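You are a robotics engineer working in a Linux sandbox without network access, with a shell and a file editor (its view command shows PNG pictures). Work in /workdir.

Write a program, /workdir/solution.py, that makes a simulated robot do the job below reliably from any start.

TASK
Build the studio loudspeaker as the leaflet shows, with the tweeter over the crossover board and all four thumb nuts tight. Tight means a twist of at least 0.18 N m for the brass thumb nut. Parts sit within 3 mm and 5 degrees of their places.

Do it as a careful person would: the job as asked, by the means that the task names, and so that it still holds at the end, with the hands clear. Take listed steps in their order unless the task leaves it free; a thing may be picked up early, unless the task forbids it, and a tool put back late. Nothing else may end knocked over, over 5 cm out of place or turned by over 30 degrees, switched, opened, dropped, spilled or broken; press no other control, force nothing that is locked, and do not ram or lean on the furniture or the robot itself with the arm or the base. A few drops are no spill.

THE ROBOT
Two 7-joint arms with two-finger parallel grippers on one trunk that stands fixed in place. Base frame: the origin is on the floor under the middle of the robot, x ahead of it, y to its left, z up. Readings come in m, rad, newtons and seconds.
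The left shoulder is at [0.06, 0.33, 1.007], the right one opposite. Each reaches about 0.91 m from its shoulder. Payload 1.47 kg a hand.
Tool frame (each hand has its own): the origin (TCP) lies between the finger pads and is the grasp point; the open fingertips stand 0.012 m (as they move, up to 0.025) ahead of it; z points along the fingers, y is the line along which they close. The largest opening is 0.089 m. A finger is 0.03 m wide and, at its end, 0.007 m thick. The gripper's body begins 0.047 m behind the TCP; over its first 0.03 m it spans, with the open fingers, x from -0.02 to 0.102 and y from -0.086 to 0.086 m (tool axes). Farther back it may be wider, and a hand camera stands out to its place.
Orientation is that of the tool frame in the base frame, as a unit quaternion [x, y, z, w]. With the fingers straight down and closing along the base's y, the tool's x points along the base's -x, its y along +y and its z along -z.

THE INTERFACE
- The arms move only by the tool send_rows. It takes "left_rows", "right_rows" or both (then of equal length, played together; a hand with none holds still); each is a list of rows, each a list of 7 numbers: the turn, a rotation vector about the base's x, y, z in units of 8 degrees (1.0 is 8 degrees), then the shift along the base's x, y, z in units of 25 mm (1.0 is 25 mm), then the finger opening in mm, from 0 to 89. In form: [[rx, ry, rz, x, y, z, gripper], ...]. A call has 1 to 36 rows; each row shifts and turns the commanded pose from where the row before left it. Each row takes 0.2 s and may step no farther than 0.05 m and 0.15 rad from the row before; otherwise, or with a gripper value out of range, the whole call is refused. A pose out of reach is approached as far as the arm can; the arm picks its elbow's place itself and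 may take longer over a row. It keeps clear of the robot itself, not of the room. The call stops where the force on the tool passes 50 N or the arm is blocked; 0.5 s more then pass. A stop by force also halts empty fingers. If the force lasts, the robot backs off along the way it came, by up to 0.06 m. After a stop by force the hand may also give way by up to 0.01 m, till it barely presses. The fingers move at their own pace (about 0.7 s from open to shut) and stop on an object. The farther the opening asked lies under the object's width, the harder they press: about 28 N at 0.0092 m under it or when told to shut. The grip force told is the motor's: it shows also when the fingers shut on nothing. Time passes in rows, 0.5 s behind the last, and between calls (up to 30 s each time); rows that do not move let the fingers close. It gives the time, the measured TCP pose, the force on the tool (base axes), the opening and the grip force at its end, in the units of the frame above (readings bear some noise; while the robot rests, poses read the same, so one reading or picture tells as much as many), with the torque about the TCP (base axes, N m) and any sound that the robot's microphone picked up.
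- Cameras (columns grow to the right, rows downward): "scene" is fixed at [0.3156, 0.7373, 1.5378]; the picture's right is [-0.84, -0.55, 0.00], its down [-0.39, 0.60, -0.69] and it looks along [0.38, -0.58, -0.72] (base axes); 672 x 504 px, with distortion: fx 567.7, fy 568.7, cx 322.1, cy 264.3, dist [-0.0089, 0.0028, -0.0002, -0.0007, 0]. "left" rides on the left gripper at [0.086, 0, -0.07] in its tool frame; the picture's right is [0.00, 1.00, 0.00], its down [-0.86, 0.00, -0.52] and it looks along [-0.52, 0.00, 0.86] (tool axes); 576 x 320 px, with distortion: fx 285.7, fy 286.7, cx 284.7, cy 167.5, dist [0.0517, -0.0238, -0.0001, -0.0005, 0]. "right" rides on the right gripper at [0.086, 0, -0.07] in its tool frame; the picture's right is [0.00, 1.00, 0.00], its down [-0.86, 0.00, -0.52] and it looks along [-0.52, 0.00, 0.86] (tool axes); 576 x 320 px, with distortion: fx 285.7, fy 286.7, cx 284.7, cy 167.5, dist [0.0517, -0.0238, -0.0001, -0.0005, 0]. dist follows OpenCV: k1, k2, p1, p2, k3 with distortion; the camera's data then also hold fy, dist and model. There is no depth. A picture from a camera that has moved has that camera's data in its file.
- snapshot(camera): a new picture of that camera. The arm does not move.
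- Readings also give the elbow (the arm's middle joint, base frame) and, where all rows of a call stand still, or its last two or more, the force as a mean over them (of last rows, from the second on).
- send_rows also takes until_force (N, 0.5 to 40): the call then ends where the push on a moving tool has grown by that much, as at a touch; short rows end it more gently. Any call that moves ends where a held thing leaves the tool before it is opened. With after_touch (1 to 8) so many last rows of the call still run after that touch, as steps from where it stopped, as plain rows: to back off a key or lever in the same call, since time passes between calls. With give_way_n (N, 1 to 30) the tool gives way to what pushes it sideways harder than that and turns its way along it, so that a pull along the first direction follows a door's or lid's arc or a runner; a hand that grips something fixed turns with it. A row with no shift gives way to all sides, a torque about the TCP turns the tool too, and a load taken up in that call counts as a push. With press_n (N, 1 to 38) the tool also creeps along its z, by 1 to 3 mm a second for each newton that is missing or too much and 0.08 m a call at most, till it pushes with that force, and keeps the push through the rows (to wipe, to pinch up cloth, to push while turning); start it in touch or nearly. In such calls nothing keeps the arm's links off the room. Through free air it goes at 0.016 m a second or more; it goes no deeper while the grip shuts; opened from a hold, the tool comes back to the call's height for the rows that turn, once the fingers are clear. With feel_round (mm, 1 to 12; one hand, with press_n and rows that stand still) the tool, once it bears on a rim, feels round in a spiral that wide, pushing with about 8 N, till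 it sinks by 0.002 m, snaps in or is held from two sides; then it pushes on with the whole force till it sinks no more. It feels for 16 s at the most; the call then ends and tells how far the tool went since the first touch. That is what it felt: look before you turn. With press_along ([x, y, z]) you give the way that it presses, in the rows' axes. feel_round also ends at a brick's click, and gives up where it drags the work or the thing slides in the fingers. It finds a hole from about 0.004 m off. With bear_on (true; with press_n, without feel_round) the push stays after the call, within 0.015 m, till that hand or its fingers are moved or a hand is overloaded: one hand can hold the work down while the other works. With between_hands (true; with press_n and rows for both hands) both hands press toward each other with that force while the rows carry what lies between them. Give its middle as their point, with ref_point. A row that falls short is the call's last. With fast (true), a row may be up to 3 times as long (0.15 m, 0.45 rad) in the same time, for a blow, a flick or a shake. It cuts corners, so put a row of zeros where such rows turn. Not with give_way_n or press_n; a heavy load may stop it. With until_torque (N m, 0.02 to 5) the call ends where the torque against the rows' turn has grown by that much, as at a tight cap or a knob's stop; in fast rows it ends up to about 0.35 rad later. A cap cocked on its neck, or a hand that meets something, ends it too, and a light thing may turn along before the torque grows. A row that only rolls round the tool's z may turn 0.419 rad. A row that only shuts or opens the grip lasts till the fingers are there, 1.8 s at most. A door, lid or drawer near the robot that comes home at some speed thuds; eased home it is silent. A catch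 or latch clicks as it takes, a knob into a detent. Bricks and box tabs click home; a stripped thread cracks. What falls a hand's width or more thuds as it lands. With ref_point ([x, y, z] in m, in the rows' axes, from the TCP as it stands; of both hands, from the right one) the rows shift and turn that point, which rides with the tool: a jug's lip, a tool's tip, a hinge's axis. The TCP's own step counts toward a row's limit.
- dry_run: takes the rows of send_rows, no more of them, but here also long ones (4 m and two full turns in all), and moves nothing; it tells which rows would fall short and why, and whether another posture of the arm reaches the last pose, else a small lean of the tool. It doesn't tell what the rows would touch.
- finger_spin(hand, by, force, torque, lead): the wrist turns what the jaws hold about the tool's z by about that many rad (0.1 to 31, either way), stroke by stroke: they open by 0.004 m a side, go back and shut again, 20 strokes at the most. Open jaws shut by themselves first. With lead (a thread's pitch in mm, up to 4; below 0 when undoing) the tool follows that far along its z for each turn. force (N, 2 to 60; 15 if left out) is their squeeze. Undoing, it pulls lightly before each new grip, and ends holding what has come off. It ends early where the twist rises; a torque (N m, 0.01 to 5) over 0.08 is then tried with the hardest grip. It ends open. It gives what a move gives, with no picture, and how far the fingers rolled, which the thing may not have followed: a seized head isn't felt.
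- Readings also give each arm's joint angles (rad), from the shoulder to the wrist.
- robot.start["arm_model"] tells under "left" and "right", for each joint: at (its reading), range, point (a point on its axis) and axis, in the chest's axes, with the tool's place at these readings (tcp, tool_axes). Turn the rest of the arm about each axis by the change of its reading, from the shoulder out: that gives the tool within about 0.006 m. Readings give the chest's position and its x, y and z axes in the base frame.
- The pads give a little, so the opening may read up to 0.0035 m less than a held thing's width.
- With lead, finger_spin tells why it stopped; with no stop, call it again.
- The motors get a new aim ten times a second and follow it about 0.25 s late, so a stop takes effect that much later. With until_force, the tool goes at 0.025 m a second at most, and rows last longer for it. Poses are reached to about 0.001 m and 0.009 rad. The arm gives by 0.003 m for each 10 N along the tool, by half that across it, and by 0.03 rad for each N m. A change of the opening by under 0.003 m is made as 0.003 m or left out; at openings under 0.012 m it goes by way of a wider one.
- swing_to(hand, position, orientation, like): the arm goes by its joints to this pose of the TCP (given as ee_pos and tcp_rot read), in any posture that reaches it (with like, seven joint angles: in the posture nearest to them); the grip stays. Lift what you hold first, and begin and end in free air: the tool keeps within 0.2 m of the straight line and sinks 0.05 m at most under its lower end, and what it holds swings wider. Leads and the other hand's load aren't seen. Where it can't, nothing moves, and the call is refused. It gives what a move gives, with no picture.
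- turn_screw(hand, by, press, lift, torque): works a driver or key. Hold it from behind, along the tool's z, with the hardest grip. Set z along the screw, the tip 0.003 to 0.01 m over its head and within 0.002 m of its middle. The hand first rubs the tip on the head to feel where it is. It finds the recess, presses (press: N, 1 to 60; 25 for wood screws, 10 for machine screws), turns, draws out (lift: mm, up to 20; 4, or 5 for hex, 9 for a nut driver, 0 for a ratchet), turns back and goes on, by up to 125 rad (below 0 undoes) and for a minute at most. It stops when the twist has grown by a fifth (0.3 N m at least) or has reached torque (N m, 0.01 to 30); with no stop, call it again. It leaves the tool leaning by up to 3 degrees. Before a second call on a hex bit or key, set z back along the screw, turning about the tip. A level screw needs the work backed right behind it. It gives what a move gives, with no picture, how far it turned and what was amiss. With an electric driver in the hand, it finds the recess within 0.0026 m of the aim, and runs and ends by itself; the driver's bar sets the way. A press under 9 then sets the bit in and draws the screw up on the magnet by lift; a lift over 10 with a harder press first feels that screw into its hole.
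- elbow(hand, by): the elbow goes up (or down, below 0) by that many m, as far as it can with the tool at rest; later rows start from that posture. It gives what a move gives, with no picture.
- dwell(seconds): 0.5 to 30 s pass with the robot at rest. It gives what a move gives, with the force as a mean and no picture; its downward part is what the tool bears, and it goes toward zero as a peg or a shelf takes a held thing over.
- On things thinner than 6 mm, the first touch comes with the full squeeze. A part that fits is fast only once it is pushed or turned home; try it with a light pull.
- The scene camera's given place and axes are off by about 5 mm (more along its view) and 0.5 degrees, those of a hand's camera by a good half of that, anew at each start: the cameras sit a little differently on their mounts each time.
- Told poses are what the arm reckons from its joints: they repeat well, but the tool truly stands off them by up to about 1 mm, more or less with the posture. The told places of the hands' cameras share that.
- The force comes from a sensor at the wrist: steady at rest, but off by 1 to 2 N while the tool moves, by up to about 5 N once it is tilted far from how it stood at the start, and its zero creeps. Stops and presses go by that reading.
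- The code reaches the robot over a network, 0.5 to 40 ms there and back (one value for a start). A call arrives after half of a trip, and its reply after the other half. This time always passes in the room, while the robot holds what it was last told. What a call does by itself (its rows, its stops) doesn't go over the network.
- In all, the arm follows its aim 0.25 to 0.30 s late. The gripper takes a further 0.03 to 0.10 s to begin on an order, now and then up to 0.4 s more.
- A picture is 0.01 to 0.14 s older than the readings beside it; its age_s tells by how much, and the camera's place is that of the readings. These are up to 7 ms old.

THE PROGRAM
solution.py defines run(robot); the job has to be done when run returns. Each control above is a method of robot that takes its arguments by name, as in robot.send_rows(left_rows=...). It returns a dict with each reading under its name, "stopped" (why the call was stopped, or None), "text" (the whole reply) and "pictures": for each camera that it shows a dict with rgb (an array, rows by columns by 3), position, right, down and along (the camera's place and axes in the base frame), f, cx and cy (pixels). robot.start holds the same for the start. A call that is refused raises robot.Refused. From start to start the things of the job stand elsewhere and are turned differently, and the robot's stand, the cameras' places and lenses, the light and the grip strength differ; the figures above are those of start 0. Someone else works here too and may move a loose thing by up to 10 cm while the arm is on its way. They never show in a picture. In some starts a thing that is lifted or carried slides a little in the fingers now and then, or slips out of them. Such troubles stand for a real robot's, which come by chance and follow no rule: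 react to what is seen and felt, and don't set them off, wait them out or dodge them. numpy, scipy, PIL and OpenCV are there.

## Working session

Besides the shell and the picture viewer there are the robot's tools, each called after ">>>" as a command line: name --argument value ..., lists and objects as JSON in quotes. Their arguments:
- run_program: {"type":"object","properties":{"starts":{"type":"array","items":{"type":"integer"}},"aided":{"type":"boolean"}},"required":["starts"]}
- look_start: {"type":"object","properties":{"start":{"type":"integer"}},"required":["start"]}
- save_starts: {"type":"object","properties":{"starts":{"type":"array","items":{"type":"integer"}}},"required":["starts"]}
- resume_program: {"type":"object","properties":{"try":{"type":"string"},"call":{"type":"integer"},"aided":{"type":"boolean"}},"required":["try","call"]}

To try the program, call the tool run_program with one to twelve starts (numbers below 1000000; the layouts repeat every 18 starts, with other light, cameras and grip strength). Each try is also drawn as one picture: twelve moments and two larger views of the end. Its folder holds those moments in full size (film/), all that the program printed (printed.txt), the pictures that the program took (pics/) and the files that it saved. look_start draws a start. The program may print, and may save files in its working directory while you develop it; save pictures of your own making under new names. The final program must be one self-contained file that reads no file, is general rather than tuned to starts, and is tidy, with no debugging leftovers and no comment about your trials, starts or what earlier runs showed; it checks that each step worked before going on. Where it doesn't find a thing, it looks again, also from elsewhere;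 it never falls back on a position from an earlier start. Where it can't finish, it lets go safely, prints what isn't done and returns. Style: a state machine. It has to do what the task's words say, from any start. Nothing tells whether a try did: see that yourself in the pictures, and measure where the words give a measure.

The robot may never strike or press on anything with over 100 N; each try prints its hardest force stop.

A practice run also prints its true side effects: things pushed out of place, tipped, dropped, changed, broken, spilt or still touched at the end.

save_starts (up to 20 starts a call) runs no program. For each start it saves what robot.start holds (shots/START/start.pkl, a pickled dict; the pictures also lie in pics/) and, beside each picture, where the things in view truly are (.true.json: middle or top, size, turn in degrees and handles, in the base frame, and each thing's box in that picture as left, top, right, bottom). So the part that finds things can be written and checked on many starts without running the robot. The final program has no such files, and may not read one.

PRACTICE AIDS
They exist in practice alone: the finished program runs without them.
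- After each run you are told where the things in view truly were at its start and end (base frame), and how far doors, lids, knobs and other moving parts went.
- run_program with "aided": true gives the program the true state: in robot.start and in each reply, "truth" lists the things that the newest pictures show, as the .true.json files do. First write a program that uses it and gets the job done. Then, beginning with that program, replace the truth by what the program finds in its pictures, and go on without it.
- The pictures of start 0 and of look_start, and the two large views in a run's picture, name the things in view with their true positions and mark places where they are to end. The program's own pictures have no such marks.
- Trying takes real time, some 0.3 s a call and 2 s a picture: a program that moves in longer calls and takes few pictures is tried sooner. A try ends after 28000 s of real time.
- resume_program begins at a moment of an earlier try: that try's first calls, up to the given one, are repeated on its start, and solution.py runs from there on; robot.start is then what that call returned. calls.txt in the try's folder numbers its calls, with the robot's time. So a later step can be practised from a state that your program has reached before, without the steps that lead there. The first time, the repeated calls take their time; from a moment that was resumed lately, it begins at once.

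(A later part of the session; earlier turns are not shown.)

```bash
cd /workdir && cat src/20_hand.py src/30_vision.py
```

```text
# ----------------------------------------------------------------- the hands

ROW_TURN, ROW_SHIFT, ROWS_PER_CALL = 8 * DEG, 0.025, 36
WIDE_OPEN = 0.089
CAMERA_MOUNT = np.array([0.086, 0.0, -0.07])
CAMERA_TILT = 31.2 * DEG
WRIST_BACK, WRIST_ASIDE, WRIST_REACH, WRIST_FOLD = 0.247, 0.076, 0.638, 0.30
LAST_STRETCH = 7 * MM    # what the arm can add to that when nearly straight
WRIST_ROLL = 140 * DEG
ELBOW_UP = [0.0, -0.2, 0.0, 2.0, 0.0, 1.33, 0.0]
MOST_TWIST = 0.8         # of the upper arm, which creeps from move to move and costs reach


def tip_ahead(opening):
    """How far the fingertips stand ahead of the TCP: they swing on 55 mm links."""
    return np.sqrt(0.055 ** 2 - (opening / 2 - 0.009) ** 2) - 0.030


@lru_cache
def hand_skin(opening):
    return np.vstack([solid.skin(8 * MM if solid.z1 > -0.07 else 14 * MM) for solid in hand_solids(opening)])


class Hand:
    """One arm: tracks its commanded pose and turns pose targets into rows."""

    def __init__(self, robot, side):
        self.robot, self.side = robot, side
        self.sign = 1 if side == "left" else -1
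        self.shoulder = np.add(robot.start["arm_model"][side]["point"][0], robot.start["chest position"])
        self.drawn_in = Pose(self.shoulder + (0.32, 0.08 * self.sign, 0.03), FINGERS_DOWN)
        self.parked = Pose(self.shoulder + (0.56, 0.13 * self.sign, 0.02), FINGERS_DOWN)
        self.readings = {}
        self.mount_error = np.zeros(6)
        self.balance = (0.0, 0.0, np.log(85))
        self.note(robot.start)
        self.aim, self.opening_aim = self.pose, self.opening

    def note(self, reply):
        prefix = self.side + "_"
        self.readings.update({k[len(prefix):]: v for k, v in reply.items() if k.startswith(prefix)})
        return reply

    @property
    def pose(self):
        return Pose(np.array(self.readings["ee_pos"]), Rotation.from_quat(self.readings["tcp_rot"]).as_matrix())

    @property
    def opening(self):
        return self.readings["opening"]

    @property
    def force(self):
        return np.array(self.readings["ft_force"])

    def roll(self, pose):
        """The wrist's turn at this pose, from the middle of its range."""
        return wrap(split_attitude(pose.R)[0] - bearing(pose.p - self.shoulder))

    def wrist(self, pose):
        """Where the wrist's joints meet at this pose."""
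        flange = pose.p - WRIST_BACK * pose.R[:, 2]
        outward = flange - self.shoulder
        outward -= (outward @ pose.R[:, 2]) * pose.R[:, 2]
        return flange - WRIST_ASIDE * outward / norm(outward)

    def spare_reach(self, pose):
        """How much farther the arm could stretch at this pose; below zero it can't take it."""
        stretch = norm(self.wrist(pose) - self.shoulder)
        return min(WRIST_REACH - stretch, stretch - WRIST_FOLD, 0.2 * (WRIST_ROLL - abs(self.roll(pose))))

    def hull(self, pose, opening):
        """The gripper, the wrist and the forearm as balls: their middles and radii."""
        skin, wrist = pose.apply(hand_skin(round(opening, 3))), self.wrist(pose)
        inward = (self.shoulder - wrist) / norm(self.shoulder - wrist)
        arm = [pose.p - back * pose.R[:, 2] for back in (0.17, 0.21, 0.25)] + [wrist + d * inward for d in (0, 0.06, 0.12)]
        return np.vstack([skin, arm]), np.r_[np.zeros(len(skin)), [0.045] * 3, [0.06] * 3]

    def nearest(self, pose):
        """The pose, drawn toward the shoulder as far as it takes to reach it."""
        while norm(self.wrist(pose) - self.shoulder) > WRIST_REACH:
            pose = pose.shifted(-3 * MM * level(bearing(pose.p - self.shoulder)))
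        return pose

    def downward(self, target):
        """The way to a target below: across first, then straight down."""
        return [target.at_height(max(self.aim.p[2], target.p[2])), target]

    def path(self, start, end, speed, spin):
        """Poses for one row each: eased, and turning the way that the wrist allows."""
        ends = [(bearing(pose.p - self.shoulder) + self.roll(pose), split_attitude(pose.R)[1]) for pose in (start, end)]
        (heading, lean), (to_heading, to_lean) = ends
        angle = np.hypot(to_heading - heading, norm(to_lean - lean))
        count = int(np.ceil(max(norm(end.p - start.p) / speed, angle / spin, 0.01)))
        steps = np.array([0.5] + [1.0] * (count - 1) + [0.5]) if count > 1 else np.ones(1)
        return [Pose(start.p + s * (end.p - start.p),
                     turn(lean + s * (to_lean - lean)) @ attitude(heading + s * (to_heading - heading)))
                for s in np.cumsum(steps) / steps.sum()]

    def play(self, poses, **options):
        """Sends one row for each pose. Returns why it was stopped, if it was."""
        for first in range(0, len(poses), ROWS_PER_CALL):
            rows = []
            for pose in poses[first:first + ROWS_PER_CALL]:
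                rows.append([*(turn_vector(pose.R @ self.aim.R.T) / ROW_TURN).tolist(),
                             *((pose.p - self.aim.p) / ROW_SHIFT).tolist(),
                             float(np.clip(self.opening_aim / MM, 0, 89))])
                self.aim = pose
            reply = self.note(self.robot.send_rows(**{self.side + "_rows": rows}, **options))
            if reply["stopped"] or "press_n" in options or "give_way_n" in options:
                self.aim = self.pose
                return reply["stopped"]
        return None

    def move(self, *targets, speed=0.04, spin=0.12, **options):
        poses, start = [], self.aim
        for target in targets:
            poses += self.path(start, target, speed, spin)
            start = target
        return self.play(poses, **options)

    def go(self, *targets, **options):
        """A move through free air, which has to arrive."""
        for way in (targets, targets[-1:]):
            stopped = self.move(*way, **options)
            miss, twist = self.pose.p - self.aim.p, turn_vector(self.pose.R @ self.aim.R.T)
            if not stopped and norm(miss) < 4 * MM and norm(twist) < 2 * DEG:
                self.aim = self.aim.nudged(0.25 * np.r_[miss, twist])
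                return
            trace("  missed", stopped, miss / MM, twist / DEG)  #D
            self.aim = self.pose
            if stopped or norm(miss) > 0.02:
                break
        raise Trouble(f"the {self.side} arm did not get where it was sent ({stopped or 'it fell short'})")

    def settle(self, target, within=0.4 * MM, **options):
        """Goes to the target and corrects until the reading agrees with it."""
        self.go(target, **options)
        for attempt in range(6):
            miss = np.r_[target.p - self.pose.p, turn_vector(target.R @ self.pose.R.T)]
            if norm(miss[:2]) < within * (1 + attempt / 6) and norm(miss[3:]) < 0.4 * DEG:
                return
            self.play([self.aim.nudged(0.7 * miss).raised(2 * MM), self.aim.nudged(0.7 * miss)])

    def lower(self, depth, force):
        """Creeps straight down until it touches something. Returns how much of the way is left."""
        start, z = self.aim, self.pose.p[2]
        count = int(np.ceil(depth / (1.3 * MM)))
        self.play([start.raised(-depth * (i + 1) / count) for i in range(count)], until_force=force)
        return depth - (z - self.pose.p[2])

    def set_opening(self, opening):
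        self.opening_aim = opening
        self.play([self.aim])

    def spin(self, angle, **options):
        """Turns what is between the fingers clockwise, stroke by stroke; they end open."""
        reply = self.note(self.robot.finger_spin(hand=self.side, by=float(angle), **options))
        self.aim, self.opening_aim = self.pose, self.opening
        return reply

    def unwind(self):
        """Rolls the wrist back to the middle of its range."""
        start, roll = self.aim, self.readings["joint angles"][-1]
        count = int(abs(roll) / 0.3) + 1
        self.play([Pose(start.p, start.R @ turn(self.sign * roll * (i + 1) / count * UP)) for i in range(count)])

    def straighten(self):
        """Takes the elbow-up posture, with the wrist in the middle of its range, well away from the bench."""
        quaternion = Rotation.from_matrix(self.drawn_in.R).as_quat()
        self.note(self.robot.swing_to(hand=self.side, position=self.drawn_in.p.tolist(),
                                      orientation=quaternion.tolist(), like=ELBOW_UP))
        self.aim = self.pose

    def picture(self):
        reply = self.note(self.robot.snapshot(camera=self.side))
        return Picture(reply["pictures"][self.side], self)


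# -------------------------------------------------------------------- vision

BOARD_GREEN = np.log([0.70, 0.86])   # red and blue against green on the kit board
GAMMA = 2.2                          # edges are placed in linear light, where blur does not shift them
EDGE_STRENGTH = 0.035                # the weakest step in log colour, for each pixel, that counts as an edge


def soft(value, edge, width):
    return np.clip(0.5 + (value - edge) / (2 * width), 0, 1)


def unhidden(eye, points, bodies, grow=-0.3 * MM):
    """Which points can be seen from `eye` past these bodies."""
    clear = np.ones(len(points), bool)
    for pose, solids in bodies:
        ends = pose.local(eye), pose.local(points)
        for solid in solids:
            enter, leave = solid.crossing(*ends, grow)
            clear &= (enter >= leave) | (enter > 1) | (leave < 0)
    return clear


class Picture:
    """A picture of a hand's camera, with the hand's pose at that moment."""

    def __init__(self, data, hand):
        self.data, self.hand = data, hand
        self.tool, self.fingers = hand.pose, (hand.pose, hand_solids(hand.opening)[:12])
        axes = np.column_stack([data["right"], data["down"], data["along"]])
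        self.told = Pose(np.array(data["position"], float), Rotation.from_matrix(axes).as_matrix())
        rgb = np.asarray(data["rgb"], np.float32)
        self.size = np.array(rgb.shape[1::-1])
        self.tones = cv2.GaussianBlur((rgb + 0.35 * np.median(rgb) + 5) ** GAMMA, (0, 0), 0.6)
        self.smooth = np.log(cv2.GaussianBlur(rgb, (0, 0), 0.9) + 1.5)
        self.colours = None
        self.load = []           # the body of what the hand holds, where it hides other things
        self.free = 1 - self.shade([self.fingers], 4)

    @property
    def camera(self):
        error = self.hand.mount_error
        return self.told @ Pose(error[:3], turn(error[3:]))

    def project(self, points):
        data, local = self.data, self.camera.local(points)
        depth = np.maximum(local[..., 2], 1e-3)
        x, y = np.clip(local[..., 0] / depth, -1.6, 1.6), np.clip(local[..., 1] / depth, -1.2, 1.2)
        k1, k2, p1, p2, k3 = data["dist"]
        r2 = x * x + y * y
        radial = 1 + r2 * (k1 + r2 * (k2 + r2 * k3))
        return np.stack([data["f"] * (x * radial + 2 * p1 * x * y + p2 * (r2 + 2 * x * x)) + data["cx"],
                         data["fy"] * (y * radial + p1 * (r2 + 2 * y * y) + 2 * p2 * x * y) + data["cy"]], -1)

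    def shade(self, bodies, grow):
        """The pixels that these bodies cover, grown by so many."""
        mask = np.zeros(self.size[::-1], np.float32)
        for pose, solids in bodies:
            for solid in solids:
                pixels = self.project(pose.apply(solid.rims()[:, :3]))
                cv2.fillConvexPoly(mask, cv2.convexHull(pixels.round().astype(np.int32)), 1)
        return cv2.dilate(mask, np.ones((2 * grow + 1, 2 * grow + 1)))

    def frames(self, points, border):
        pixels = self.project(points)
        return ((pixels > border) & (pixels < self.size - 1 - border)).all(-1)

    def shows(self, points, screens=()):
        """Which points lie in the picture, hidden neither by the fingers nor by the bodies in `screens`."""
        seen = self.frames(points, 4)
        seen[seen] = (unhidden(self.camera.p, points[seen], [*screens, *self.load])
                      & unhidden(self.camera.p, points[seen], [self.fingers], 1.2 * MM))
        return seen

    def colour(self, name):
        """How much each pixel belongs to a colour class, judged against the green of the kit board."""
        if self.colours is None:
            light = self.smooth.mean(-1)
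            red, blue = self.smooth[..., 0] - self.smooth[..., 1], self.smooth[..., 2] - self.smooth[..., 1]
            green = (red < -0.12) & (red > -0.7) & (blue < 0.06) & (red + blue < -0.22)
            if green.mean() > 0.03:
                self.hand.balance = (np.median(red[green]) - BOARD_GREEN[0], np.median(blue[green]) - BOARD_GREEN[1],
                                     np.percentile(light[green], 65))
            red, blue, light = (a - b for a, b in zip((red, blue, light), self.hand.balance))
            warm, brass = soft(red, 0.04, 0.08), soft(-blue, 0.75, 0.12)
            steel = soft(blue, 0.0, 0.06) * soft(red, -0.4, 0.08) * soft(-red, -0.08, 0.06)
            self.colours = {
                "board": soft(-red, 0.24, 0.06) * soft(red, -0.65, 0.1) * soft(-blue, 0.03, 0.06),
                "circuit": soft(-red, 0.68, 0.12),
                "brass": brass * soft(red, -0.1, 0.1) * soft(-red, -0.45, 0.1),
                "wood": warm * soft(-blue, 0.18, 0.08) * (1 - brass),
                "white": soft(-np.hypot(red + 0.09, blue + 0.02), -0.14, 0.05) * soft(light, 0.33, 0.12),
                "slate": steel * soft(-light, -0.3, 0.12) * soft(light, -1.15, 0.15),
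                "dark": steel * soft(-light, 0.45, 0.15),
                "black": soft(-light, 1.0, 0.2),
                "steel": np.maximum(steel * soft(-light, -0.5, 0.1), soft(-light, 1.7, 0.2) * soft(blue, -0.2, 0.1)),
                "grey": soft(-np.hypot(red + blue + 0.1, 0.5 * (red - blue - 0.02)), -0.11, 0.025),
                "pale": soft(light, -0.45, 0.1) * soft(blue, -0.3, 0.1),
                "tan": soft(-np.hypot(red - 0.18, blue + 0.45), -0.08, 0.03) * soft(light, -0.4, 0.2),
                "copper": soft(red, 0.5, 0.06)}
        return self.colours[name].astype(np.float32)

    def evidence(self, kind, lookalikes, board):
        """For each pixel 1 if it has a colour of this sort of thing, -1 if not, and 0 where that tells nothing."""
        share = np.max([self.colour(name) for name in kind.colours], 0)
        doubtful = np.maximum(self.shade(lookalikes, 1), self.colour("pale") * (1 - self.shade(board, 0)))
        return self.free * (2 * share - 1) * (1 - doubtful * (share > 0.2))

    def edges(self, kind, pose, screens):
        """The edge samples of a thing that this picture should show, in the thing's frame."""
        eye = pose.local(self.camera.p)
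        samples = [np.zeros((0, 6)), *kind.marks]
        outlined = kind.solids if kind.outline is None else kind.outline
        if outlined:
            outline = np.vstack([edge for solid in outlined for edge in (solid.rims(), solid.flanks(eye))])
            for solid in outlined:
                enter, leave = solid.crossing(eye, outline[:, :3], -0.15 * MM)
                outline = outline[enter >= leave]
            samples.append(outline)
        samples = np.vstack(samples)
        samples = samples[unhidden(eye, samples[:, :3], [(UPRIGHT, kind.solids)])]
        if eye[2] > kind.height + 0.6 * norm(eye[:2]):
            sunk = np.vstack([np.zeros((0, 6)), *kind.sunk_marks])
            raised = [solid for solid in kind.solids if solid.side_distance(sunk).min(initial=1) > 0]
            samples = np.vstack([samples, sunk[unhidden(eye, sunk[:, :3], [(UPRIGHT, raised)])]])
        for wall in kind.walls:      # a wall that faces the camera shows its lower edge too
            sight = eye - wall[:, :3]
            facing = np.cross(sight, wall[:, 3:])[:, 2] / norm(sight[:, :2])
            samples = np.vstack([samples, wall, wall[facing > 0.35] * (1, 1, 0, 1, 1, 1)])
        return samples[self.shows(pose.apply(samples[:, :3]), screens)]

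    def find_edges(self, points, tangents, span):
        """Looks across each expected edge for the real one: its pixel, its normal and whether there is one."""
        pixels = self.project(points)
        along = self.project(points + 1e-4 * tangents) - pixels
        along /= norm(along)[:, None] + 1e-12
        across = along[:, ::-1] * (1, -1)
        offsets = np.arange(-span - 1, span + 1.01, 0.5)
        profile = 0
        for aside in (-1, 0, 1):
            at = ((pixels + aside * along)[:, None] + offsets[:, None] * across[:, None]).astype(np.float32)
            profile = profile + cv2.remap(self.tones, at[..., 0], at[..., 1], cv2.INTER_CUBIC,
                                          borderMode=cv2.BORDER_REPLICATE).clip(1)
        step, offsets = profile[:, 2:] - profile[:, :-2], offsets[1:-1]
        slope = norm(step / profile.mean(1, keepdims=True))
        contrast = norm(step / (GAMMA * profile[:, 1:-1]))[:, 1:-1]
        contrast *= (slope[:, 1:-1] >= slope[:, :-2]) & (slope[:, 1:-1] >= slope[:, 2:])
        rows, best = np.arange(len(pixels)), np.argmax(contrast * np.exp(-(offsets[1:-1] / span) ** 2), 1)
        before, top, after = (slope[rows, best + k] for k in range(3))
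        offset = offsets[best + 1] + 0.25 * np.clip((before - after) / np.minimum(before - 2 * top + after, -1e-9), -1, 1)
        found = contrast[rows, best] > np.maximum(EDGE_STRENGTH, 0.2 * contrast.max(1))
        return pixels + offset[:, None] * across, across, found


class Window:
    """A picture's evidence for a sort of thing round a point, laid on a plane that faces the camera."""
    HALF = 40

    def __init__(self, picture, evidence, kind, point, screens):
        sight, size = point - picture.camera.p, norm(kind.rims - kind.centre).max()
        self.kind, self.cell = kind, size / 18 / norm(sight)
        self.eye = Pose(picture.camera.p, Rotation.align_vectors([sight], [UP])[0].as_matrix())
        steps = np.arange(-self.HALF, self.HALF + 1) * self.cell
        points = self.eye.apply(np.dstack(np.meshgrid(steps, steps, [1.0])) * (norm(sight) - size))
        self.evidence = cv2.remap(evidence, picture.project(points).astype(np.float32), None, cv2.INTER_LINEAR)
        self.evidence *= unhidden(self.eye.p, points.reshape(-1, 3), screens).reshape(points.shape[:2])

    def cells(self, points):
        local = self.eye.local(points)
        return (local[..., :2] / local[..., 2:] / self.cell + self.HALF).astype(np.float32)

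    def stencil(self, pose):
        """Weights for the evidence: above zero within the thing's silhouette, below zero round it."""
        def covered(points):
            corners = (16 * cv2.convexHull(self.cells(pose.apply(points)))).round().astype(np.int32)
            return cv2.fillConvexPoly(np.zeros(self.evidence.shape, np.uint8), corners, 1, shift=4)

        inside = np.max([covered(hull) for hull in self.kind.hulls], 0)
        for hole in self.kind.walls[1:]:
            inside &= ~(covered(hole[:, :3]) & covered(hole[:, :3] * (1, 1, 0)))
        inside = cv2.GaussianBlur(inside.astype(np.float32), (0, 0), 0.7)
        near = cv2.dilate(inside, cv2.getStructuringElement(cv2.MORPH_ELLIPSE, (11, 11)))
        return 2 * inside - near


def likeness(windows, pose):
    """How well the thing's silhouette at this pose agrees with what is seen, 1 at best."""
    products = [window.stencil(pose) * np.stack([window.evidence, np.ones_like(window.evidence)]) for window in windows]
    seen, whole = np.abs(products).sum((0, 2, 3))
    return np.sum(products, (0, 2, 3))[0] / (0.85 * seen + 0.15 * whole + 1e-6)


FIXED = 1e-5
ON_A_SURFACE = np.array([0.02, 0.02, FIXED, FIXED, FIXED, 0.3])


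@dataclass
class Fit:
    pose: Pose
    quality: float       # the share of the expected edges that were found in place
    worst: float         # the same in the picture that agrees least
    count: int           # how many edge samples should have been in view


def fit_edges(kind, pose, pictures, freedom=ON_A_SURFACE, axes=np.eye(3), screens=(), spans=(7, 5, 3, 2, 2),
              calibrate=False):
    """Moves a thing's model onto its edges in the pictures.

    `freedom` tells how far it may be off, along and about `axes`. With `calibrate`, the error
    of the camera's mount is solved for as well.
    """
    hand = pictures[0].hand
    scale = np.r_[freedom, [0.003] * 3, [0.006] * 3] if calibrate else np.asarray(freedom, float)
    pivot = pose @ UPRIGHT.shifted(kind.middle)

    def moved(x):
        change = x * scale
        if calibrate:
            hand.mount_error = change[6:]
        return pivot.nudged(np.r_[axes @ change[:3], axes @ change[3:6]]) @ pivot.inverse() @ pose

    def misses(x):
        now = moved(x)
        return np.concatenate([((picture.project(now.apply(points)) - pixels) * across).sum(1)
                               for picture, points, pixels, across in matches])

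    x = np.zeros(len(scale))
    if calibrate:
        x[6:] = hand.mount_error / scale[6:]
    for span in spans:
        now, matches, counts = moved(x), [], []
        for picture in pictures:
            samples = picture.edges(kind, now, screens)
            if len(samples):
                counts.append(len(samples))
                pixels, across, found = picture.find_edges(now.apply(samples[:, :3]), samples[:, 3:] @ now.R.T, span)
                matches.append((picture, samples[found, :3], pixels[found], across[found]))
        if sum(len(match[1]) for match in matches) < 8:
            return Fit(pose, 0.0, 0.0, sum(counts))
        for _ in range(4):
            miss = misses(x)
            slopes = np.stack([(misses(x + 1e-4 * unit) - miss) / 1e-4 for unit in np.eye(len(x))], 1)
            weighted = slopes.T / (1 + (miss / (0.25 * span)) ** 2) / kind.blur ** 2
            x = x - np.linalg.solve(weighted @ slopes + np.eye(len(x)), weighted @ miss + x)
    now = moved(x)
    if not kind.symmetry:
        now = now @ Pose.flat(0, 0, 0, -turn_vector(pose.R.T @ now.R)[2])
    agreeing = np.split(np.abs(misses(x)) < 0.8, np.cumsum([len(match[1]) for match in matches])[:-1])
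    hits, counts = np.array([part.sum() for part in agreeing]), np.array(counts)
    return Fit(now, hits.sum() / counts.sum(), (hits / counts)[counts >= min(20, counts.max())].min(), counts.sum())


class Overhead:
    """Pictures laid onto level planes over a stretch of the bench, to find things by their colours."""

    def __init__(self, pictures, centre, reach, cell, screens=()):
        self.pictures, self.cell, self.screens = pictures, cell, screens
        self.grid = np.stack(np.meshgrid(*[np.arange(c - r, c + r, cell) for c, r in zip(centre, reach)],
                                         indexing="ij"), -1)

    def views(self, colour, z):
        """For each picture: how much each cell has the colour, and how well the picture shows the cell."""
        points = np.dstack([self.grid, np.full(self.grid.shape[:2], z)])
        for picture in self.pictures:
            at, sight = picture.project(points).astype(np.float32), picture.camera.p - points
            share, free = (cv2.remap(image, at, None, cv2.INTER_LINEAR)
                           for image in (picture.colour(colour), picture.free))
            free[free > 0] *= unhidden(picture.camera.p, points[free > 0], self.screens)
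            yield share, free * (sight[..., 2] / norm(sight)).astype(np.float32) ** 6

    def plane(self, colour, z):
        shares, weights = map(np.array, zip(*self.views(colour, z)))
        return (shares * weights).sum(0) / (weights.sum(0) + 1e-6), (weights.sum(0) > 1e-3).astype(np.float32)

    def disagreement(self, colour, z):
        """How much the pictures differ about this colour if it lies at this height."""
        shares, weights = map(np.array, zip(*self.views(colour, z)))
        mean = (shares * weights).sum(0) / (weights.sum(0) + 1e-6)
        return (weights * (shares - mean) ** 2).sum() / ((weights * shares).sum() + 1e-6)

    def candidates(self, kind, floor, count=3, least=0.45):
        """The likeliest poses of a thing that stands at the height `floor`, best first."""
        half = int((kind.radius + 0.02) / self.cell) + 2
        steps = np.arange(-half, half + 1) * self.cell
        stencil = np.stack(np.meshgrid(steps, steps, [0.0], indexing="ij"), -1)[:, :, 0]
        yaws = np.arange(0, kind.symmetry, 1.6 * self.cell / kind.radius) if kind.symmetry else [0.0]
        maps = [self.plane(patch.colour, floor + patch.z) for patch in kind.patches]
        best, best_yaw = np.zeros(self.grid.shape[:2]), np.zeros(self.grid.shape[:2])
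        for yaw in yaws:
            local, score = stencil @ turn(yaw * UP), 1.0
            for patch, (share, seen) in zip(kind.patches, maps):
                mask = np.any([s.side_distance(local) < 0 for s in patch.inside], 0)
                for solid in patch.outside:
                    mask &= solid.side_distance(local) > 0
                mask = mask.astype(np.float32) / mask.sum()
                agree = cv2.filter2D(share if patch.present else seen - share, -1, mask, borderType=cv2.BORDER_CONSTANT)
                shown = cv2.filter2D(seen, -1, mask, borderType=cv2.BORDER_CONSTANT)
                unseen = 0.3 if patch.present else 0.6
                score = score * np.clip((agree + 0.25 * unseen * (1 - shown)) / (0.25 + 0.75 * shown), 0, 1)
            best_yaw = np.where(score > best, yaw, best_yaw)
            best = np.maximum(best, score)
        found = []
        for _ in range(count):
            at = np.unravel_index(np.argmax(best), best.shape)
            if best[at] ** (2 / len(maps)) < least:
                break
            found.append((best[at] ** (2 / len(maps)), Pose.flat(*self.grid[at], floor, wrap(best_yaw[at]))))
            best[norm(self.grid - self.grid[at]) < min(1.5 * kind.radius, 0.03)] = 0
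        return found
```

```bash
cd /workdir && cat src/40_bench.py src/45_finder.py
```

```text
# ------------------------------------------------------- what lies on the bench

ENOUGH_ROOM = 12 * MM
LEAST_CONFIDENCE = 0.42      # colour score times edge quality, for a thing to count as found
PLATE_RISER = 16 * MM


class Bench:
    """Where each thing of the kit lies, as far as it is known."""

    def __init__(self):
        self.board, self.cabinet = Thing(KIT_BOARD), Thing(CABINET)
        self.parts = [Thing(kind) for kind in LEAFLET_ORDER]

    def part(self, kind):
        return next(part for part in self.parts if part.kind is kind)

    @property
    def loose(self):
        return [part for part in self.parts if not part.seat]

    @property
    def movable(self):
        """The loose parts that can be put anywhere on the board."""
        return [part for part in self.loose if part.kind not in PLATES]

    @property
    def missing(self):
        return [thing for thing in (self.cabinet, *self.loose) if not thing.pose]

    def seats(self, kind):
        """The free places of this sort of part, in the cabinet's frame."""
        taken = [part.seat for part in self.parts]
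        return [seat for seat in (NUT_SEATS if kind is NUT else [kind.seat]) if seat not in taken]

    def put_cabinet(self, pose):
        self.cabinet.pose = Pose.flat(*pose.p, pose.yaw)
        for part in self.parts:
            if part.seat:
                part.pose = self.cabinet.pose @ part.seat

    def seat(self, part, seat):
        part.seat, part.pose, part.gap = seat, self.cabinet.pose @ seat, THREAD_LENGTH * (part.kind is NUT)

    def imagined(self, thing, pose, cabinet_pose, when_due=True):
        """A copy of the bench and of a part in it, with both put elsewhere and, if asked, the earlier steps done."""
        other, index = Bench(), self.parts.index(thing)
        other.board, other.parts = self.board, [replace(part) for part in self.parts]
        for part in other.parts[:LEAFLET_ORDER.index(thing.kind) * when_due]:
            part.seat = part.kind.seat
        other.put_cabinet(cabinet_pose)
        other.parts[index].pose = pose
        return other, other.parts[index]

    def things(self, *ignore):
        return [thing for thing in (self.cabinet, *self.parts) if thing.pose and thing not in ignore]

    def bodies(self, *ignore):
        """All that stands up from the board."""
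        return [(self.board.pose, KIT_BOARD.solids[1:]), *self.screens(*ignore)]

    def screens(self, *ignore):
        """The things that can hide others in a picture."""
        return [thing.body() for thing in self.things(*ignore)]

    def room(self, points, radii, *ignore):
        """How far these balls keep from everything, up to what is enough. They may come nearer to the board."""
        over = min((solid.distance(self.board.pose.local(points)) - radii).min() for solid in (TABLE, KIT_BOARD.solids[0]))
        least = min(ENOUGH_ROOM, 6 * (over - 1.2 * MM))
        for pose, solids in self.bodies(*ignore):
            local = pose.local(points)
            size = max(np.hypot(abs(s.x) + s.hx, abs(s.y) + s.hy) + s.r for s in solids) + ENOUGH_ROOM
            near = (local[:, 2] - radii < max(s.z1 for s in solids) + ENOUGH_ROOM) & (norm(local[:, :2]) - radii < size)
            if near.any():
                least = min(least, *((solid.distance(local[near]) - radii[near]).min() for solid in solids))
        return least

    def rise_needed(self, points, radii, *ignore):
        """How far these balls have to be raised to have enough room over all that is under them."""
        rise = self.board.pose.p[2] - (points[:, 2] - radii).min()
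        for pose, solids in self.bodies(*ignore):
            local = pose.local(points)
            for solid in solids:
                over = solid.side_distance(local) < radii + ENOUGH_ROOM
                rise = (solid.z1 - local[:, 2] + radii)[over].max(initial=rise)
        return rise + ENOUGH_ROOM

    def floor(self, point):
        """The height of the board, or of the table beside it, under a point."""
        on_board = KIT_BOARD.solids[0].side_distance(self.board.pose.local(point)) < 0
        return self.board.pose.p[2] + (0 if on_board else TABLE.z1)

    def top(self, point):
        """The height of the uppermost thing under a point."""
        tops = [pose.p[2] + solid.z1 for pose, solids in self.bodies() for solid in solids
                if solid.side_distance(pose.local(point)) < 0]
        return max([self.floor(point), *tops])

    def surface(self, points, *ignore):
        """The height of what a part would lie on there: the table, the board, the cabinet's floor or a plate."""
        height = np.full(points.shape[:-1], self.board.pose.p[2] + TABLE.z1)
        for thing in (self.board, *self.things(*ignore)):
            if thing.kind in (KIT_BOARD, CABINET, *PLATES) and thing.pose.tilt < 5 * DEG:
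                slab = thing.kind.solids[0]
                over = slab.side_distance(thing.pose.local(points)) < 4 * MM
                height[over] = np.maximum(height[over], thing.pose.p[2] + slab.z1)
        return height

    def stand(self, kind, point):
        """The height at which a thing's foot rests here."""
        return self.floor(point) + (PLATE_RISER if kind in PLATES else 0)

    @property
    def safe_height(self):
        """A height over everything on the bench."""
        return self.board.pose.p[2] + CABINET.height + 0.019

    def sightings(self, thing, pictures, centre, reach):
        """The places where the pictures show a thing of this sort that is not accounted for, best first."""
        kind, others = thing.kind, self.things(thing)
        screens = [other.body() for other in others if other is self.cabinet]
        overhead = Overhead(pictures, centre, reach, np.clip(kind.radius / 16, 2 * MM, 5 * MM), screens)
        found = []
        for score, guess in overhead.candidates(kind, self.stand(kind, self.board.pose.p), 8 if kind is NUT else 3):
            if any(other.covers(guess.p) for other in others):
                continue
            top = guess.p + kind.patches[0].z * UP
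            views = sorted((picture for picture in pictures if picture.frames(top, -20)),
                           key=lambda picture: norm((picture.camera.p - top)[:2]))[:3] or pictures[:3]
            sight = top - views[0].camera.p
            guess = guess.shifted(sight / sight[2] * (self.stand(kind, guess.p) - guess.p[2]))
            fit = max((fit_edges(kind, guess @ rest, views, screens=self.screens(thing))
                       for rest in kind.rests), key=lambda fit: fit.quality)
            trace("  sighting", kind.name, fit.pose.p, round(fit.pose.tilt / DEG), round(score, 2), round(fit.quality, 2))  #D
            if score * fit.quality > LEAST_CONFIDENCE:
                found.append((score * fit.quality, fit.pose))
        return [pose for _, pose in sorted(found, key=lambda entry: -entry[0])]

    def search(self, pictures):
        """Looks for all missing things, the big ones first."""
        for kind in sorted({thing.kind for thing in self.missing}, key=lambda kind: -kind.radius):
            lost = [thing for thing in self.missing if thing.kind is kind]
            poses = self.sightings(lost[0], pictures, self.board.pose.p + (0.025, 0, 0), (0.24, 0.55))
            for thing, pose in zip(lost, poses):
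                thing.pose = pose


# --------------------------------------------------------------- finding a part

LEANING = np.array([3 * MM, 3 * MM, 3 * MM, 0.15, 0.15, 0.15])
LYING = np.array([3 * MM, 3 * MM, FIXED, FIXED, FIXED, 0.15])
SURE, LIKELY = 0.68, 0.5


@dataclass
class Sighting:
    pose: Pose
    likeness: float
    quality: float
    lying: bool

    @property
    def confidence(self):
        return self.likeness * np.sqrt(self.quality) + 0.04 * self.lying


class Finder:
    """Finds a part in pictures by its colours, its silhouette and its edges, however it lies."""

    def __init__(self, bench, thing, pictures):
        self.bench, self.thing, self.kind, self.pictures = bench, thing, thing.kind, pictures
        self.screens = bench.screens(thing)
        lookalikes = [other.body() for other in bench.things(thing) if set(other.kind.colours) & set(self.kind.colours)]
        board = [(bench.board.pose, KIT_BOARD.solids[:1]), *(bench.screens() if bench.cabinet.pose else ())]
        self.evidence = {picture: picture.evidence(self.kind, lookalikes, board) for picture in pictures}

    def suspects(self, centre, reach, heights):
        """Points at which the pictures agree on a blob of the part's colours and size, the clearest first."""
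        kind, peaks = self.kind, []
        grid = np.dstack(np.meshgrid(*[np.arange(c - r, c + r, kind.radius / 5) for c, r in zip(centre, reach)], [0.0]))
        ground = self.bench.surface(grid, self.thing) + min(kind.height, kind.radius) / 2
        for height in heights:
            points, votes = grid + (ground + height)[..., None] * UP, []
            for picture, evidence in self.evidence.items():
                vote = cv2.remap(evidence, picture.project(points).astype(np.float32), None, cv2.INTER_LINEAR)
                vote[vote != 0] *= unhidden(picture.camera.p, points[vote != 0], self.screens)
                votes.append(vote)
            share = np.maximum(votes, 0).sum(0) / (np.abs(votes).sum(0) + 0.3)
            blob = cv2.GaussianBlur(share, (0, 0), 2.5) - cv2.GaussianBlur(share, (0, 0), 7)
            top = (blob == cv2.dilate(blob, np.ones((7, 7)))) & (blob > 0.1)
            peaks += zip(blob[top], points[top])
        chosen = []
        for _, point in sorted(peaks, key=lambda peak: -peak[0]):
            if all(norm(point - other) > kind.radius for other in chosen):
                chosen.append(point)
        return chosen

    def windows(self, point):
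        near = sorted((picture for picture in self.pictures if picture.frames(point, -10)),
                      key=lambda picture: norm(picture.camera.p - point))[:4]
        return {picture: Window(picture, self.evidence[picture], self.kind, point, self.screens) for picture in near}

    def guesses(self, windows, point, turns, lying):
        """For each turn the pose near the point at which the silhouette agrees best, the best first."""
        kind, found = self.kind, []
        steps = np.linspace(-0.7, 0.7, 19) * norm(kind.rims - kind.centre).max()
        centres = point + np.stack(np.meshgrid(steps, steps, [0.0] if lying else steps), -1).reshape(19, -1, 3)
        ground = self.bench.surface(centres, self.thing)
        cells = [window.cells(centres) for window in windows]
        for R in turns:
            least = ground - ((kind.rims - kind.centre) @ R[2]).min()
            if lying:
                centres[..., 2] = least
                cells = [window.cells(centres) for window in windows]
            pose, score, weight = Pose(point - R @ kind.centre, R), 0, 0
            for window, at in zip(windows, cells):
                stencil = window.stencil(pose)
                agreement = cv2.filter2D(window.evidence, -1, stencil, borderType=cv2.BORDER_CONSTANT)
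                score, weight = score + cv2.remap(agreement, at, None, cv2.INTER_LINEAR), weight + np.abs(stencil).sum()
            score = score / weight * (centres[..., 2] > least - 4 * MM)
            found.append((score.max(), pose.shifted(centres.reshape(-1, 3)[score.argmax()] - point)))
        distinct = []
        for _, pose in sorted(found, key=lambda entry: -entry[0]):
            axes = [2, 0] if kind.symmetry else [2]
            if all((pose.R * other.R).sum(0)[axes].min() < np.cos(40 * DEG) for other in distinct):
                distinct.append(pose)
        return distinct

    def sighting(self, point, may_lean):
        """The likeliest pose of the part near a point."""
        kind, windows, found = self.kind, self.windows(point), []
        pictures, windows = list(windows), list(windows.values())
        ways = [(kind.rests(tilt), True, 3) for tilt in kind.tilts] + [(kind.leanings, False, 5)] * may_lean
        for turns, lying, count in ways if windows else ():
            for guess in self.guesses(windows, point, turns, lying)[:count]:
                fit = fit_edges(kind, guess, pictures, kind.blur * (LYING if lying else LEANING), screens=self.screens,
                                spans=(7, 7, 5, 3, 2, 2))
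                found.append(Sighting(fit.pose, likeness(windows, fit.pose), fit.quality, lying))
        self.all = found  #D
        return max(found, key=lambda sighting: sighting.confidence, default=None)

    def find(self, centre, reach, may_lean):
        """The likeliest pose of the part in a stretch of the bench."""
        best = None
        for point in self.suspects(centre, reach, (0, 0.04, 0.08) if may_lean else (0,))[:5]:
            for _ in range(2):
                sighting = self.sighting(point, may_lean)
                if not sighting or sighting.likeness < 0.4:
                    break
                if not best or sighting.confidence > best.confidence:
                    best = sighting
                point, before = sighting.pose.apply(self.kind.centre), point
                if norm(point - before) < 0.3 * self.kind.radius:
                    break
            if best and best.confidence > SURE:
                break
        return best
```

```bash
cd /workdir && cat src/50_plan.py
```

```text
# ------------------------------------------------------------------ planning

HEADINGS = np.arange(0, 360, 15) * DEG
LEANS = np.array([0, 8, -8, 16, -16, 24, -24, 28, 32, -32, 36, 40, 48, 58]) * DEG     # the extremes are a right angle apart
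LEAST_ROOM, GOOD_ROOM = 1.5 * MM, 5 * MM
MOST_EASE = GOOD_ROOM + 0.15 * ENOUGH_ROOM
RELEASE_PLAY, OVER_THE_FLOOR = 7 * MM, 2.5 * MM


@dataclass
class Move:
    """One hand takes a thing and brings it somewhere."""
    hand: Hand
    thing: Thing
    grip: Grip
    grasp: Pose                  # the tool in the thing's frame
    lean: float
    ease: float = 0.0
    target: Pose = None
    seat: Pose = None            # set if the target is a place in the cabinet
    route: tuple = ()            # the poses that the cabinet is slid through
    held: bool = False


def under_pad(lean):
    """How far the corners of a leaning finger reach below the middle of its pad."""
    return max(PAD_DEPTH * np.cos(lean) + 10 * MM * abs(np.sin(lean)), FINGER_HALF_WIDTH * MM * abs(np.sin(lean)))


def grasps(bench, thing, grip, lean):
    """Tool poses in the thing's frame, with the fingers closing about level and leaning by `lean`."""
    axes = thing.pose @ grip.pose
    any_heading = HEADINGS if abs(axes.R[2, 2]) > np.cos(8 * DEG) else bearing(axes.R[2]) + LENGTHWAYS
    for heading in grip.headings or any_heading:
        across = axes.R @ level(heading + np.pi / 2)
        facing = bearing(across) - np.pi / 2
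        R = turn(np.arcsin(np.clip(across[2], -1, 1)) * level(facing)) @ attitude(facing, lean, facing)
        slant = np.arccos(np.clip(-R[:, 2] @ axes.R[:, 2], -1, 1))
        rise = max(under_pad(slant) - grip.ledge, 0)
        if abs(across[2]) < 0.45 and rise < 6.5 * MM and (slant < np.pi / 2 or np.isinf(grip.ledge)):
            pad = axes.p + rise * axes.R[:, 2]
            if lean > 20 * DEG and bench.floor(pad - 0.025 * level(facing)) > bench.floor(pad):
                pad += 7 * MM * R[:, 0]      # the fingers pass over the board's edge
            pad[2] = max(pad[2], bench.floor(pad) + OVER_THE_FLOOR + under_pad(lean))
            yield thing.pose.inverse() @ Pose(pad - (tip_ahead(grip.width) - PAD_DEPTH) * R[:, 2], R)


def nut_grip(hand, pose):
    """The tool's pose for turning a nut, with the wrist in the middle of its range."""
    return Pose(pose.apply(NUT.middle) + UP * (tip_ahead(NUT.grips[0].width) - PAD_DEPTH),
                attitude(bearing(pose.p - hand.shoulder)))


def lowest(move, pose):
    """The height of the lowest point of the fingers and the held thing, with that at `pose`."""
    return min((pose @ move.grasp).apply(hand_skin(move.grip.width))[:, 2].min(), pose.apply(move.thing.kind.rims)[:, 2].min())


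def lifted(bench, move, pose):
    """The tool's pose over `pose` at which the thing and the fingers pass over everything."""
    return (pose @ move.grasp).raised(max(bench.safe_height - lowest(move, pose), 0.02))


def low_way(bench, move, target):
    """Tool poses that carry the held thing to the target no higher than what lies on the way demands."""
    hand, start = move.hand, move.hand.aim
    way = hand.path(start, target.at_height(start.p[2]), 0.015, 0.1)
    way, needed = [start, *map(hand.nearest, way[:-1]), way[-1]], []
    for tool in way:
        points, radii = hand.hull(tool, move.grip.width)
        load = (tool @ move.grasp.inverse()).apply(move.thing.kind.rims)
        needed.append(tool.p[2] + bench.rise_needed(np.vstack([points, load]), np.r_[radii, 0 * load[:, 0]], move.thing))
    needed[0], needed[-1] = max(needed[0], start.p[2]), max(needed[-1], target.p[2])
    hill = np.minimum(np.maximum.accumulate(needed), np.maximum.accumulate(needed[::-1])[::-1])
    rows_apart = np.abs(np.arange(len(way))[:, None] - np.arange(len(way)))
    heights = (hill - 0.018 * np.maximum(rows_apart - 1, 0)).max(1)
    return [tool.at_height(z) for tool, z in zip(way, heights)]


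def viewpoints(bench, hand, point, count):
    """Tool poses, over everything, from which the hand's camera sees a point from sides as different as may be."""
    options = []
    for heading, lean in product(HEADINGS[::2], (0, CAMERA_TILT, 50 * DEG)):
        R = attitude(heading, lean, bearing(point - hand.shoulder))
        sight, tool = R @ (-np.sin(CAMERA_TILT), 0, np.cos(CAMERA_TILT)), Pose(point - R @ CAMERA_MOUNT, R)
        if sight[2] < -0.72:
            too_low = bench.safe_height - tool.apply(hand_skin(WIDE_OPEN))[:, 2].min()
            tool = tool.shifted(-sight * max(too_low / -sight[2], 0.17))
            in_sight = unhidden(tool.apply(CAMERA_MOUNT), point[None], [bench.cabinet.body()])[0]
            if in_sight and hand.spare_reach(tool) > 0 and bench.board.pose.local(tool.p)[0] < 0.17:
                options.append((sight, tool))
    chosen = sorted(options, key=lambda option: option[0][2])[:1]
    while 0 < len(chosen) < min(count, len(options)):
        chosen.append(max(options, key=lambda option: min(norm(option[0] - sight) for sight, _ in chosen)))
    return sorted((tool for _, tool in chosen), key=hand.roll)


def room_at(bench, move, pose, play):
    """The least of the arm's spare reach and the hand's clearance, holding the thing at this pose."""
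    hand, tool = move.hand, pose @ move.grasp
    reach = hand.spare_reach(tool)
    if reach > -LAST_STRETCH:
        reach = min(reach, hand.spare_reach(lifted(bench, move, pose)))
    reach = LEAST_ROOM + 0.4 * (reach + LAST_STRETCH)
    if reach < LEAST_ROOM:
        return reach
    if move.grip.headings and (move.thing is bench.cabinet or move.seat and pose is not move.thing.pose):
        return min(reach, ENOUGH_ROOM)      # these have but one grip, and it suits their places
    return min(reach, bench.room(*hand.hull(tool, move.grip.width + play), move.thing))


def ease_at(bench, move, pose, play):
    """How well a hold at this pose suits: roomy, upright, with the wrist unwound and the thing in the camera's view."""
    room, tool = room_at(bench, move, pose, play), pose @ move.grasp
    if room < LEAST_ROOM:
        return -np.inf
    eye, points = (bench.cabinet.pose.local(p) for p in (tool.raised(0.03).apply(CAMERA_MOUNT), pose.p[None]))
    enter, leave = CABINET_BULK.crossing(eye, points, 5 * MM)
    hidden = enter[0] < min(leave[0], 1) and not bench.cabinet.covers(pose.p)
    return (min(room, GOOD_ROOM) + 0.15 * room - 7 * MM * norm(split_attitude(tool.R)[1])
            - 0.5 * MM * move.hand.roll(tool) ** 2 - 2.5 * MM * hidden)


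def pick_ups(bench, hands, thing, grips, leans):
    """The ways to take a thing, the easiest first."""
    found = []
    for grip, lean, hand in product(grips, leans, hands):
        moves = [Move(hand, thing, grip, grasp, lean) for grasp in grasps(bench, thing, grip, lean)]
        for move in moves:
            failures = sum(norm(turn_vector(R.T @ thing.pose.R @ move.grasp.R)) < 20 * DEG for R in thing.failed)
            move.ease = ease_at(bench, move, thing.pose, grip.play) - 4 * MM * failures
        moves = sorted((move for move in moves if move.ease > -np.inf), key=lambda move: -move.ease)
        found += moves if thing.kind.symmetry or thing.pose.tilt > 8 * DEG else moves[:1]
    return sorted(found, key=lambda move: -move.ease)


def can_pick(hands, bench, thing, room):
    return any(room_at(bench, Move(hand, thing, grip, grasp, lean), thing.pose, grip.play) > room
               for lean, grip, hand in product(LEANS, thing.kind.grips, hands) for grasp in grasps(bench, thing, grip, lean))


def best_move(bench, picks, targets):
    """The easiest way to go from one of the pick-ups to one of its targets."""
    best, least = None, -np.inf
    for pick in picks:
        for target in targets(pick) if pick.ease + MOST_EASE > least else ():
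            ease = pick.ease + ease_at(bench, pick, target, RELEASE_PLAY)
            if ease > least:
                best, least = replace(pick, target=target, ease=ease), ease
    return best


def turned(kind, pose):
    """All the poses in which a thing fills the same place."""
    yaws = np.arange(0, 6, kind.symmetry) if kind.symmetry else HEADINGS
    return [pose @ Pose.flat(0, 0, 0, yaw) for yaw in yaws]


def plan_fitting(bench, hands, thing):
    """A move straight into the cabinet."""
    most = thing.kind.most_slant * DEG
    leans = LEANS[np.abs(np.abs(LEANS) - thing.pose.tilt) < most]
    picks = [pick for pick in pick_ups(bench, hands, thing, thing.kind.grips[:1], leans)
             if -pick.grasp.R[2, 2] > np.cos(most)]
    moves = (best_move(bench, [replace(pick, seat=seat) for pick in picks],
                       lambda pick: turned(thing.kind, bench.cabinet.pose @ seat)) for seat in bench.seats(thing.kind))
    return first(moves)


def standings(move, spot, tilt):
    """The poses in which the held thing can be stood on a spot at this tilt."""
    kind, across = move.thing.kind, move.grasp.R[:, 1]
    if abs(across[2]) > 0.7:
        ups = [level(bearing(-move.grasp.R[:, 2]))] * (tilt == 90)
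    else:
        ups = [np.cos(tilt * DEG) * UP + np.sin(tilt * DEG) * level(bearing(across) + side) for side in CROSSWAYS]
    for up in ups[:2 if tilt % 180 else 1]:
        R = Rotation.align_vectors([UP, (0, 1, 0)], [up, across], [1e6, 1])[0].as_matrix()
        heading, lean = split_attitude(R @ move.grasp.R)
        if LEANS.min() - 4 * DEG < lean @ level(heading - np.pi / 2) < LEANS.max() + 4 * DEG:
            for yaw in HEADINGS:
                pose = kind.stood(turn(yaw * UP) @ R).shifted(spot)
                finger = (pose @ move.grasp).apply(hand_skin(move.grip.width))[:, 2].min()
                yield pose.raised(np.clip(spot[2] + OVER_THE_FLOOR - finger, 0, 4 * MM))


def free_spots(bench, thing, keep_clear=()):
    """Spots on the board with room for a thing, the roomiest and nearest first."""
    board, size = bench.board.pose, thing.kind.radius
    grid = np.stack(np.meshgrid(np.arange(-0.155, 0.08, 0.015), np.arange(-0.42, 0.43, 0.015), [0.0]), -1).reshape(-1, 3)
    spots = board.apply(grid)
    room = np.minimum(-3 * KIT_BOARD.solids[0].side_distance(grid) - 1.5 * size, 0.06 + size)
    for pose, solids in [*bench.bodies(thing), *keep_clear]:
        for solid in solids:
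            room = np.minimum(room, solid.side_distance(pose.local(spots)) - 0.25 * solid.z1)
    room -= size
    merit = room - 0.05 * norm(spots - thing.middle) - 0.05 * np.abs(spots[:, 1]) - 0.3 * np.maximum(grid[:, 0], 0)
    chosen = []
    for index in np.argsort(-merit):
        if room[index] > 5 * MM and all(norm(spots[index] - spot) > 0.04 for spot in chosen):
            chosen.append(spots[index])
    return chosen[:10]


def plan_relay(bench, hands, thing, keep_clear=(), cabinet_pose=None):
    """A move to a free spot from which a part can go on: upright, or as much nearer to it as one grip allows."""
    picks = pick_ups(bench, hands, thing, thing.kind.grips, LEANS)
    makeshift = None
    for tilt in (tilt for tilt in thing.kind.tilts if tilt < thing.pose.tilt / DEG + 35):
        for spot in free_spots(bench, thing, keep_clear):
            move = best_move(bench, picks, lambda pick: standings(pick, spot, tilt))
            if move and can_go_on(hands, *bench.imagined(thing, move.target, cabinet_pose or bench.cabinet.pose)):
                return move
            makeshift = makeshift or move
    return makeshift


def can_go_on(hands, bench, thing):
    if thing.pose.tilt < 8 * DEG:
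        return plan_fitting(bench, hands, thing)
    spot = np.r_[thing.middle[:2], bench.floor(thing.middle)]
    tilts = [tilt for tilt in thing.kind.tilts if tilt < thing.pose.tilt / DEG - 20]
    return best_move(bench, pick_ups(bench, hands, thing, thing.kind.grips, LEANS),
                     lambda pick: (pose for tilt in tilts for pose in standings(pick, spot, tilt)))


def plan_unblocking(bench, hands, thing):
    """Takes a neighbour away from a part that the hands can't get at."""
    keep_clear = [(Pose.flat(*thing.middle), (drum(100, 0, 0),))]
    neighbours = sorted((part for part in bench.movable if part is not thing), key=lambda part: norm(part.middle - thing.middle))
    return first(plan_relay(bench, hands, part, keep_clear) for part in neighbours
                 if norm(part.middle - thing.middle) < 0.09 + part.kind.radius)


def stud_reach(hands, cabinet_pose):
    """The spare reach at the worst of the studs, for the hand that is better placed there."""
    over = [cabinet_pose.apply(seat.p) + 0.055 * UP for seat in NUT_SEATS]
    return min(max(hand.spare_reach(Pose(point, FINGERS_DOWN)) for hand in hands) for point in over)


def sweep(route):
    """The cabinet's poses, closely spaced, along a route."""
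    return [Pose(a.p + share * (b.p - a.p), b.R) for a, b in zip(route, route[1:])
            for share in np.linspace(0, 1, 2 + int(norm(b.p - a.p) / 0.015))]


def gap(body, poses):
    """How near the cabinet comes to a body while it passes through these poses."""
    pose, solids = body
    rim = pose.apply(np.vstack([solid.rims()[::2, :3] for solid in solids]))
    return min(CABINET_BULK.side_distance(at.local(rim)).min() for at in poses)


def plan_slide(bench, hands):
    """Finds where the cabinet should stand, so that every stud and every loose part can be reached.

    Returns the route there and the parts that lie in the way, or None if it stands well as it is.
    """
    start, board = bench.cabinet.pose, bench.board.pose
    fixed = [(board, KIT_BOARD.solids[1:]), *(bench.part(kind).body() for kind in PLATES)]
    far = [part for part in bench.movable if part.middle[0] > start.p[0]]
    near = [part for part in bench.movable if part not in far]

    def frees_far_parts(pose, room):
        return all(can_pick(hands, *bench.imagined(part, part.pose, pose, when_due=False), room) for part in far)

    if stud_reach(hands, start) > 0 and frees_far_parts(start, LEAST_ROOM):
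        return None
    options, here = [], board.local(start.p)
    least_gap = min(5 * MM, *(gap(body, [start]) for body in fixed)) - 1e-6
    for x, y in product(np.arange(-0.095, 0.06, 0.008), np.arange(-0.16, 0.161, 0.008)):
        end = Pose.flat(*board.apply((x, y, 0))[:2], start.p[2], start.yaw)
        reach = stud_reach(hands, end)
        if reach < 4 * MM or min(gap(body, [end]) for body in fixed) < 5 * MM:
            continue
        for aside in (y, here[1], np.clip(y, -0.035, 0.035)):
            route = [start, *(Pose(np.r_[board.apply((u, aside, 0))[:2], start.p[2]], start.R) for u in (here[0], x)), end]
            poses = sweep(route)
            if min(gap(body, poses) for body in fixed) > least_gap:
                in_way = [part for part in near if gap(part.body(), poses) < 6 * MM or gap(part.body(), [end]) < 18 * MM]
                options.append((0.03 * len(in_way) + 0.3 * norm(end.p - start.p) - min(reach, 0.02), route, in_way))
                break
    options.sort(key=lambda option: option[0])
    tried = []
    for _, route, in_way in options:
        if all(norm(route[-1].p - place) > 0.015 for place in tried):
            if frees_far_parts(route[-1], 3 * MM):
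                break
            tried.append(route[-1].p)
    else:
        if not options or stud_reach(hands, start) > 0:
            return None
        _, route, in_way = options[0]
    close = [part for part in near if part not in in_way and part.relays < 2 and gap(part.body(), route[-1:]) < 0.06]
    return route, in_way + [part for part in close if not can_go_on(hands, *bench.imagined(part, part.pose, route[-1]))]


def plan_next(bench, hands):
    """The next move: the leaflet's steps in their order, with room made for them where it lacks."""
    due = [part for part in bench.loose if part.kind is bench.loose[0].kind]
    slide = None if bench.part(BAFFLE).seat else plan_slide(bench, hands)
    if not slide:
        cabinet = bench.cabinet.pose
        behind = [part for part in bench.movable if part.middle[0] > cabinet.p[0] + 0.07
                  and not can_go_on(hands, *bench.imagined(part, part.pose, cabinet))]
        fittings = filter(None, (plan_fitting(bench, hands, part) for part in due))
        return (first(plan_relay(bench, hands, part) for part in behind)
                or max(fittings, key=lambda move: move.ease, default=None)
                or first(plan(bench, hands, part) for plan in (plan_relay, plan_unblocking) for part in due))
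    route, in_way = slide
    if not in_way:
        picks = pick_ups(bench, hands, bench.cabinet, CABINET.grips, [0])
        return best_move(bench, [replace(pick, route=route) for pick in picks], lambda pick: route[-1:])
    keep_clear = [(pose, (CABINET_BULK,)) for pose in sweep(route)]
    goes_in_first = any(part.kind in (BLOCK, CROSSOVER) for part in in_way)
    return (goes_in_first and plan_fitting(bench, hands, due[0])
            or first(plan_relay(bench, hands, part, keep_clear, route[-1]) for part in in_way)
            or first(plan_unblocking(bench, hands, part) for part in in_way))
```

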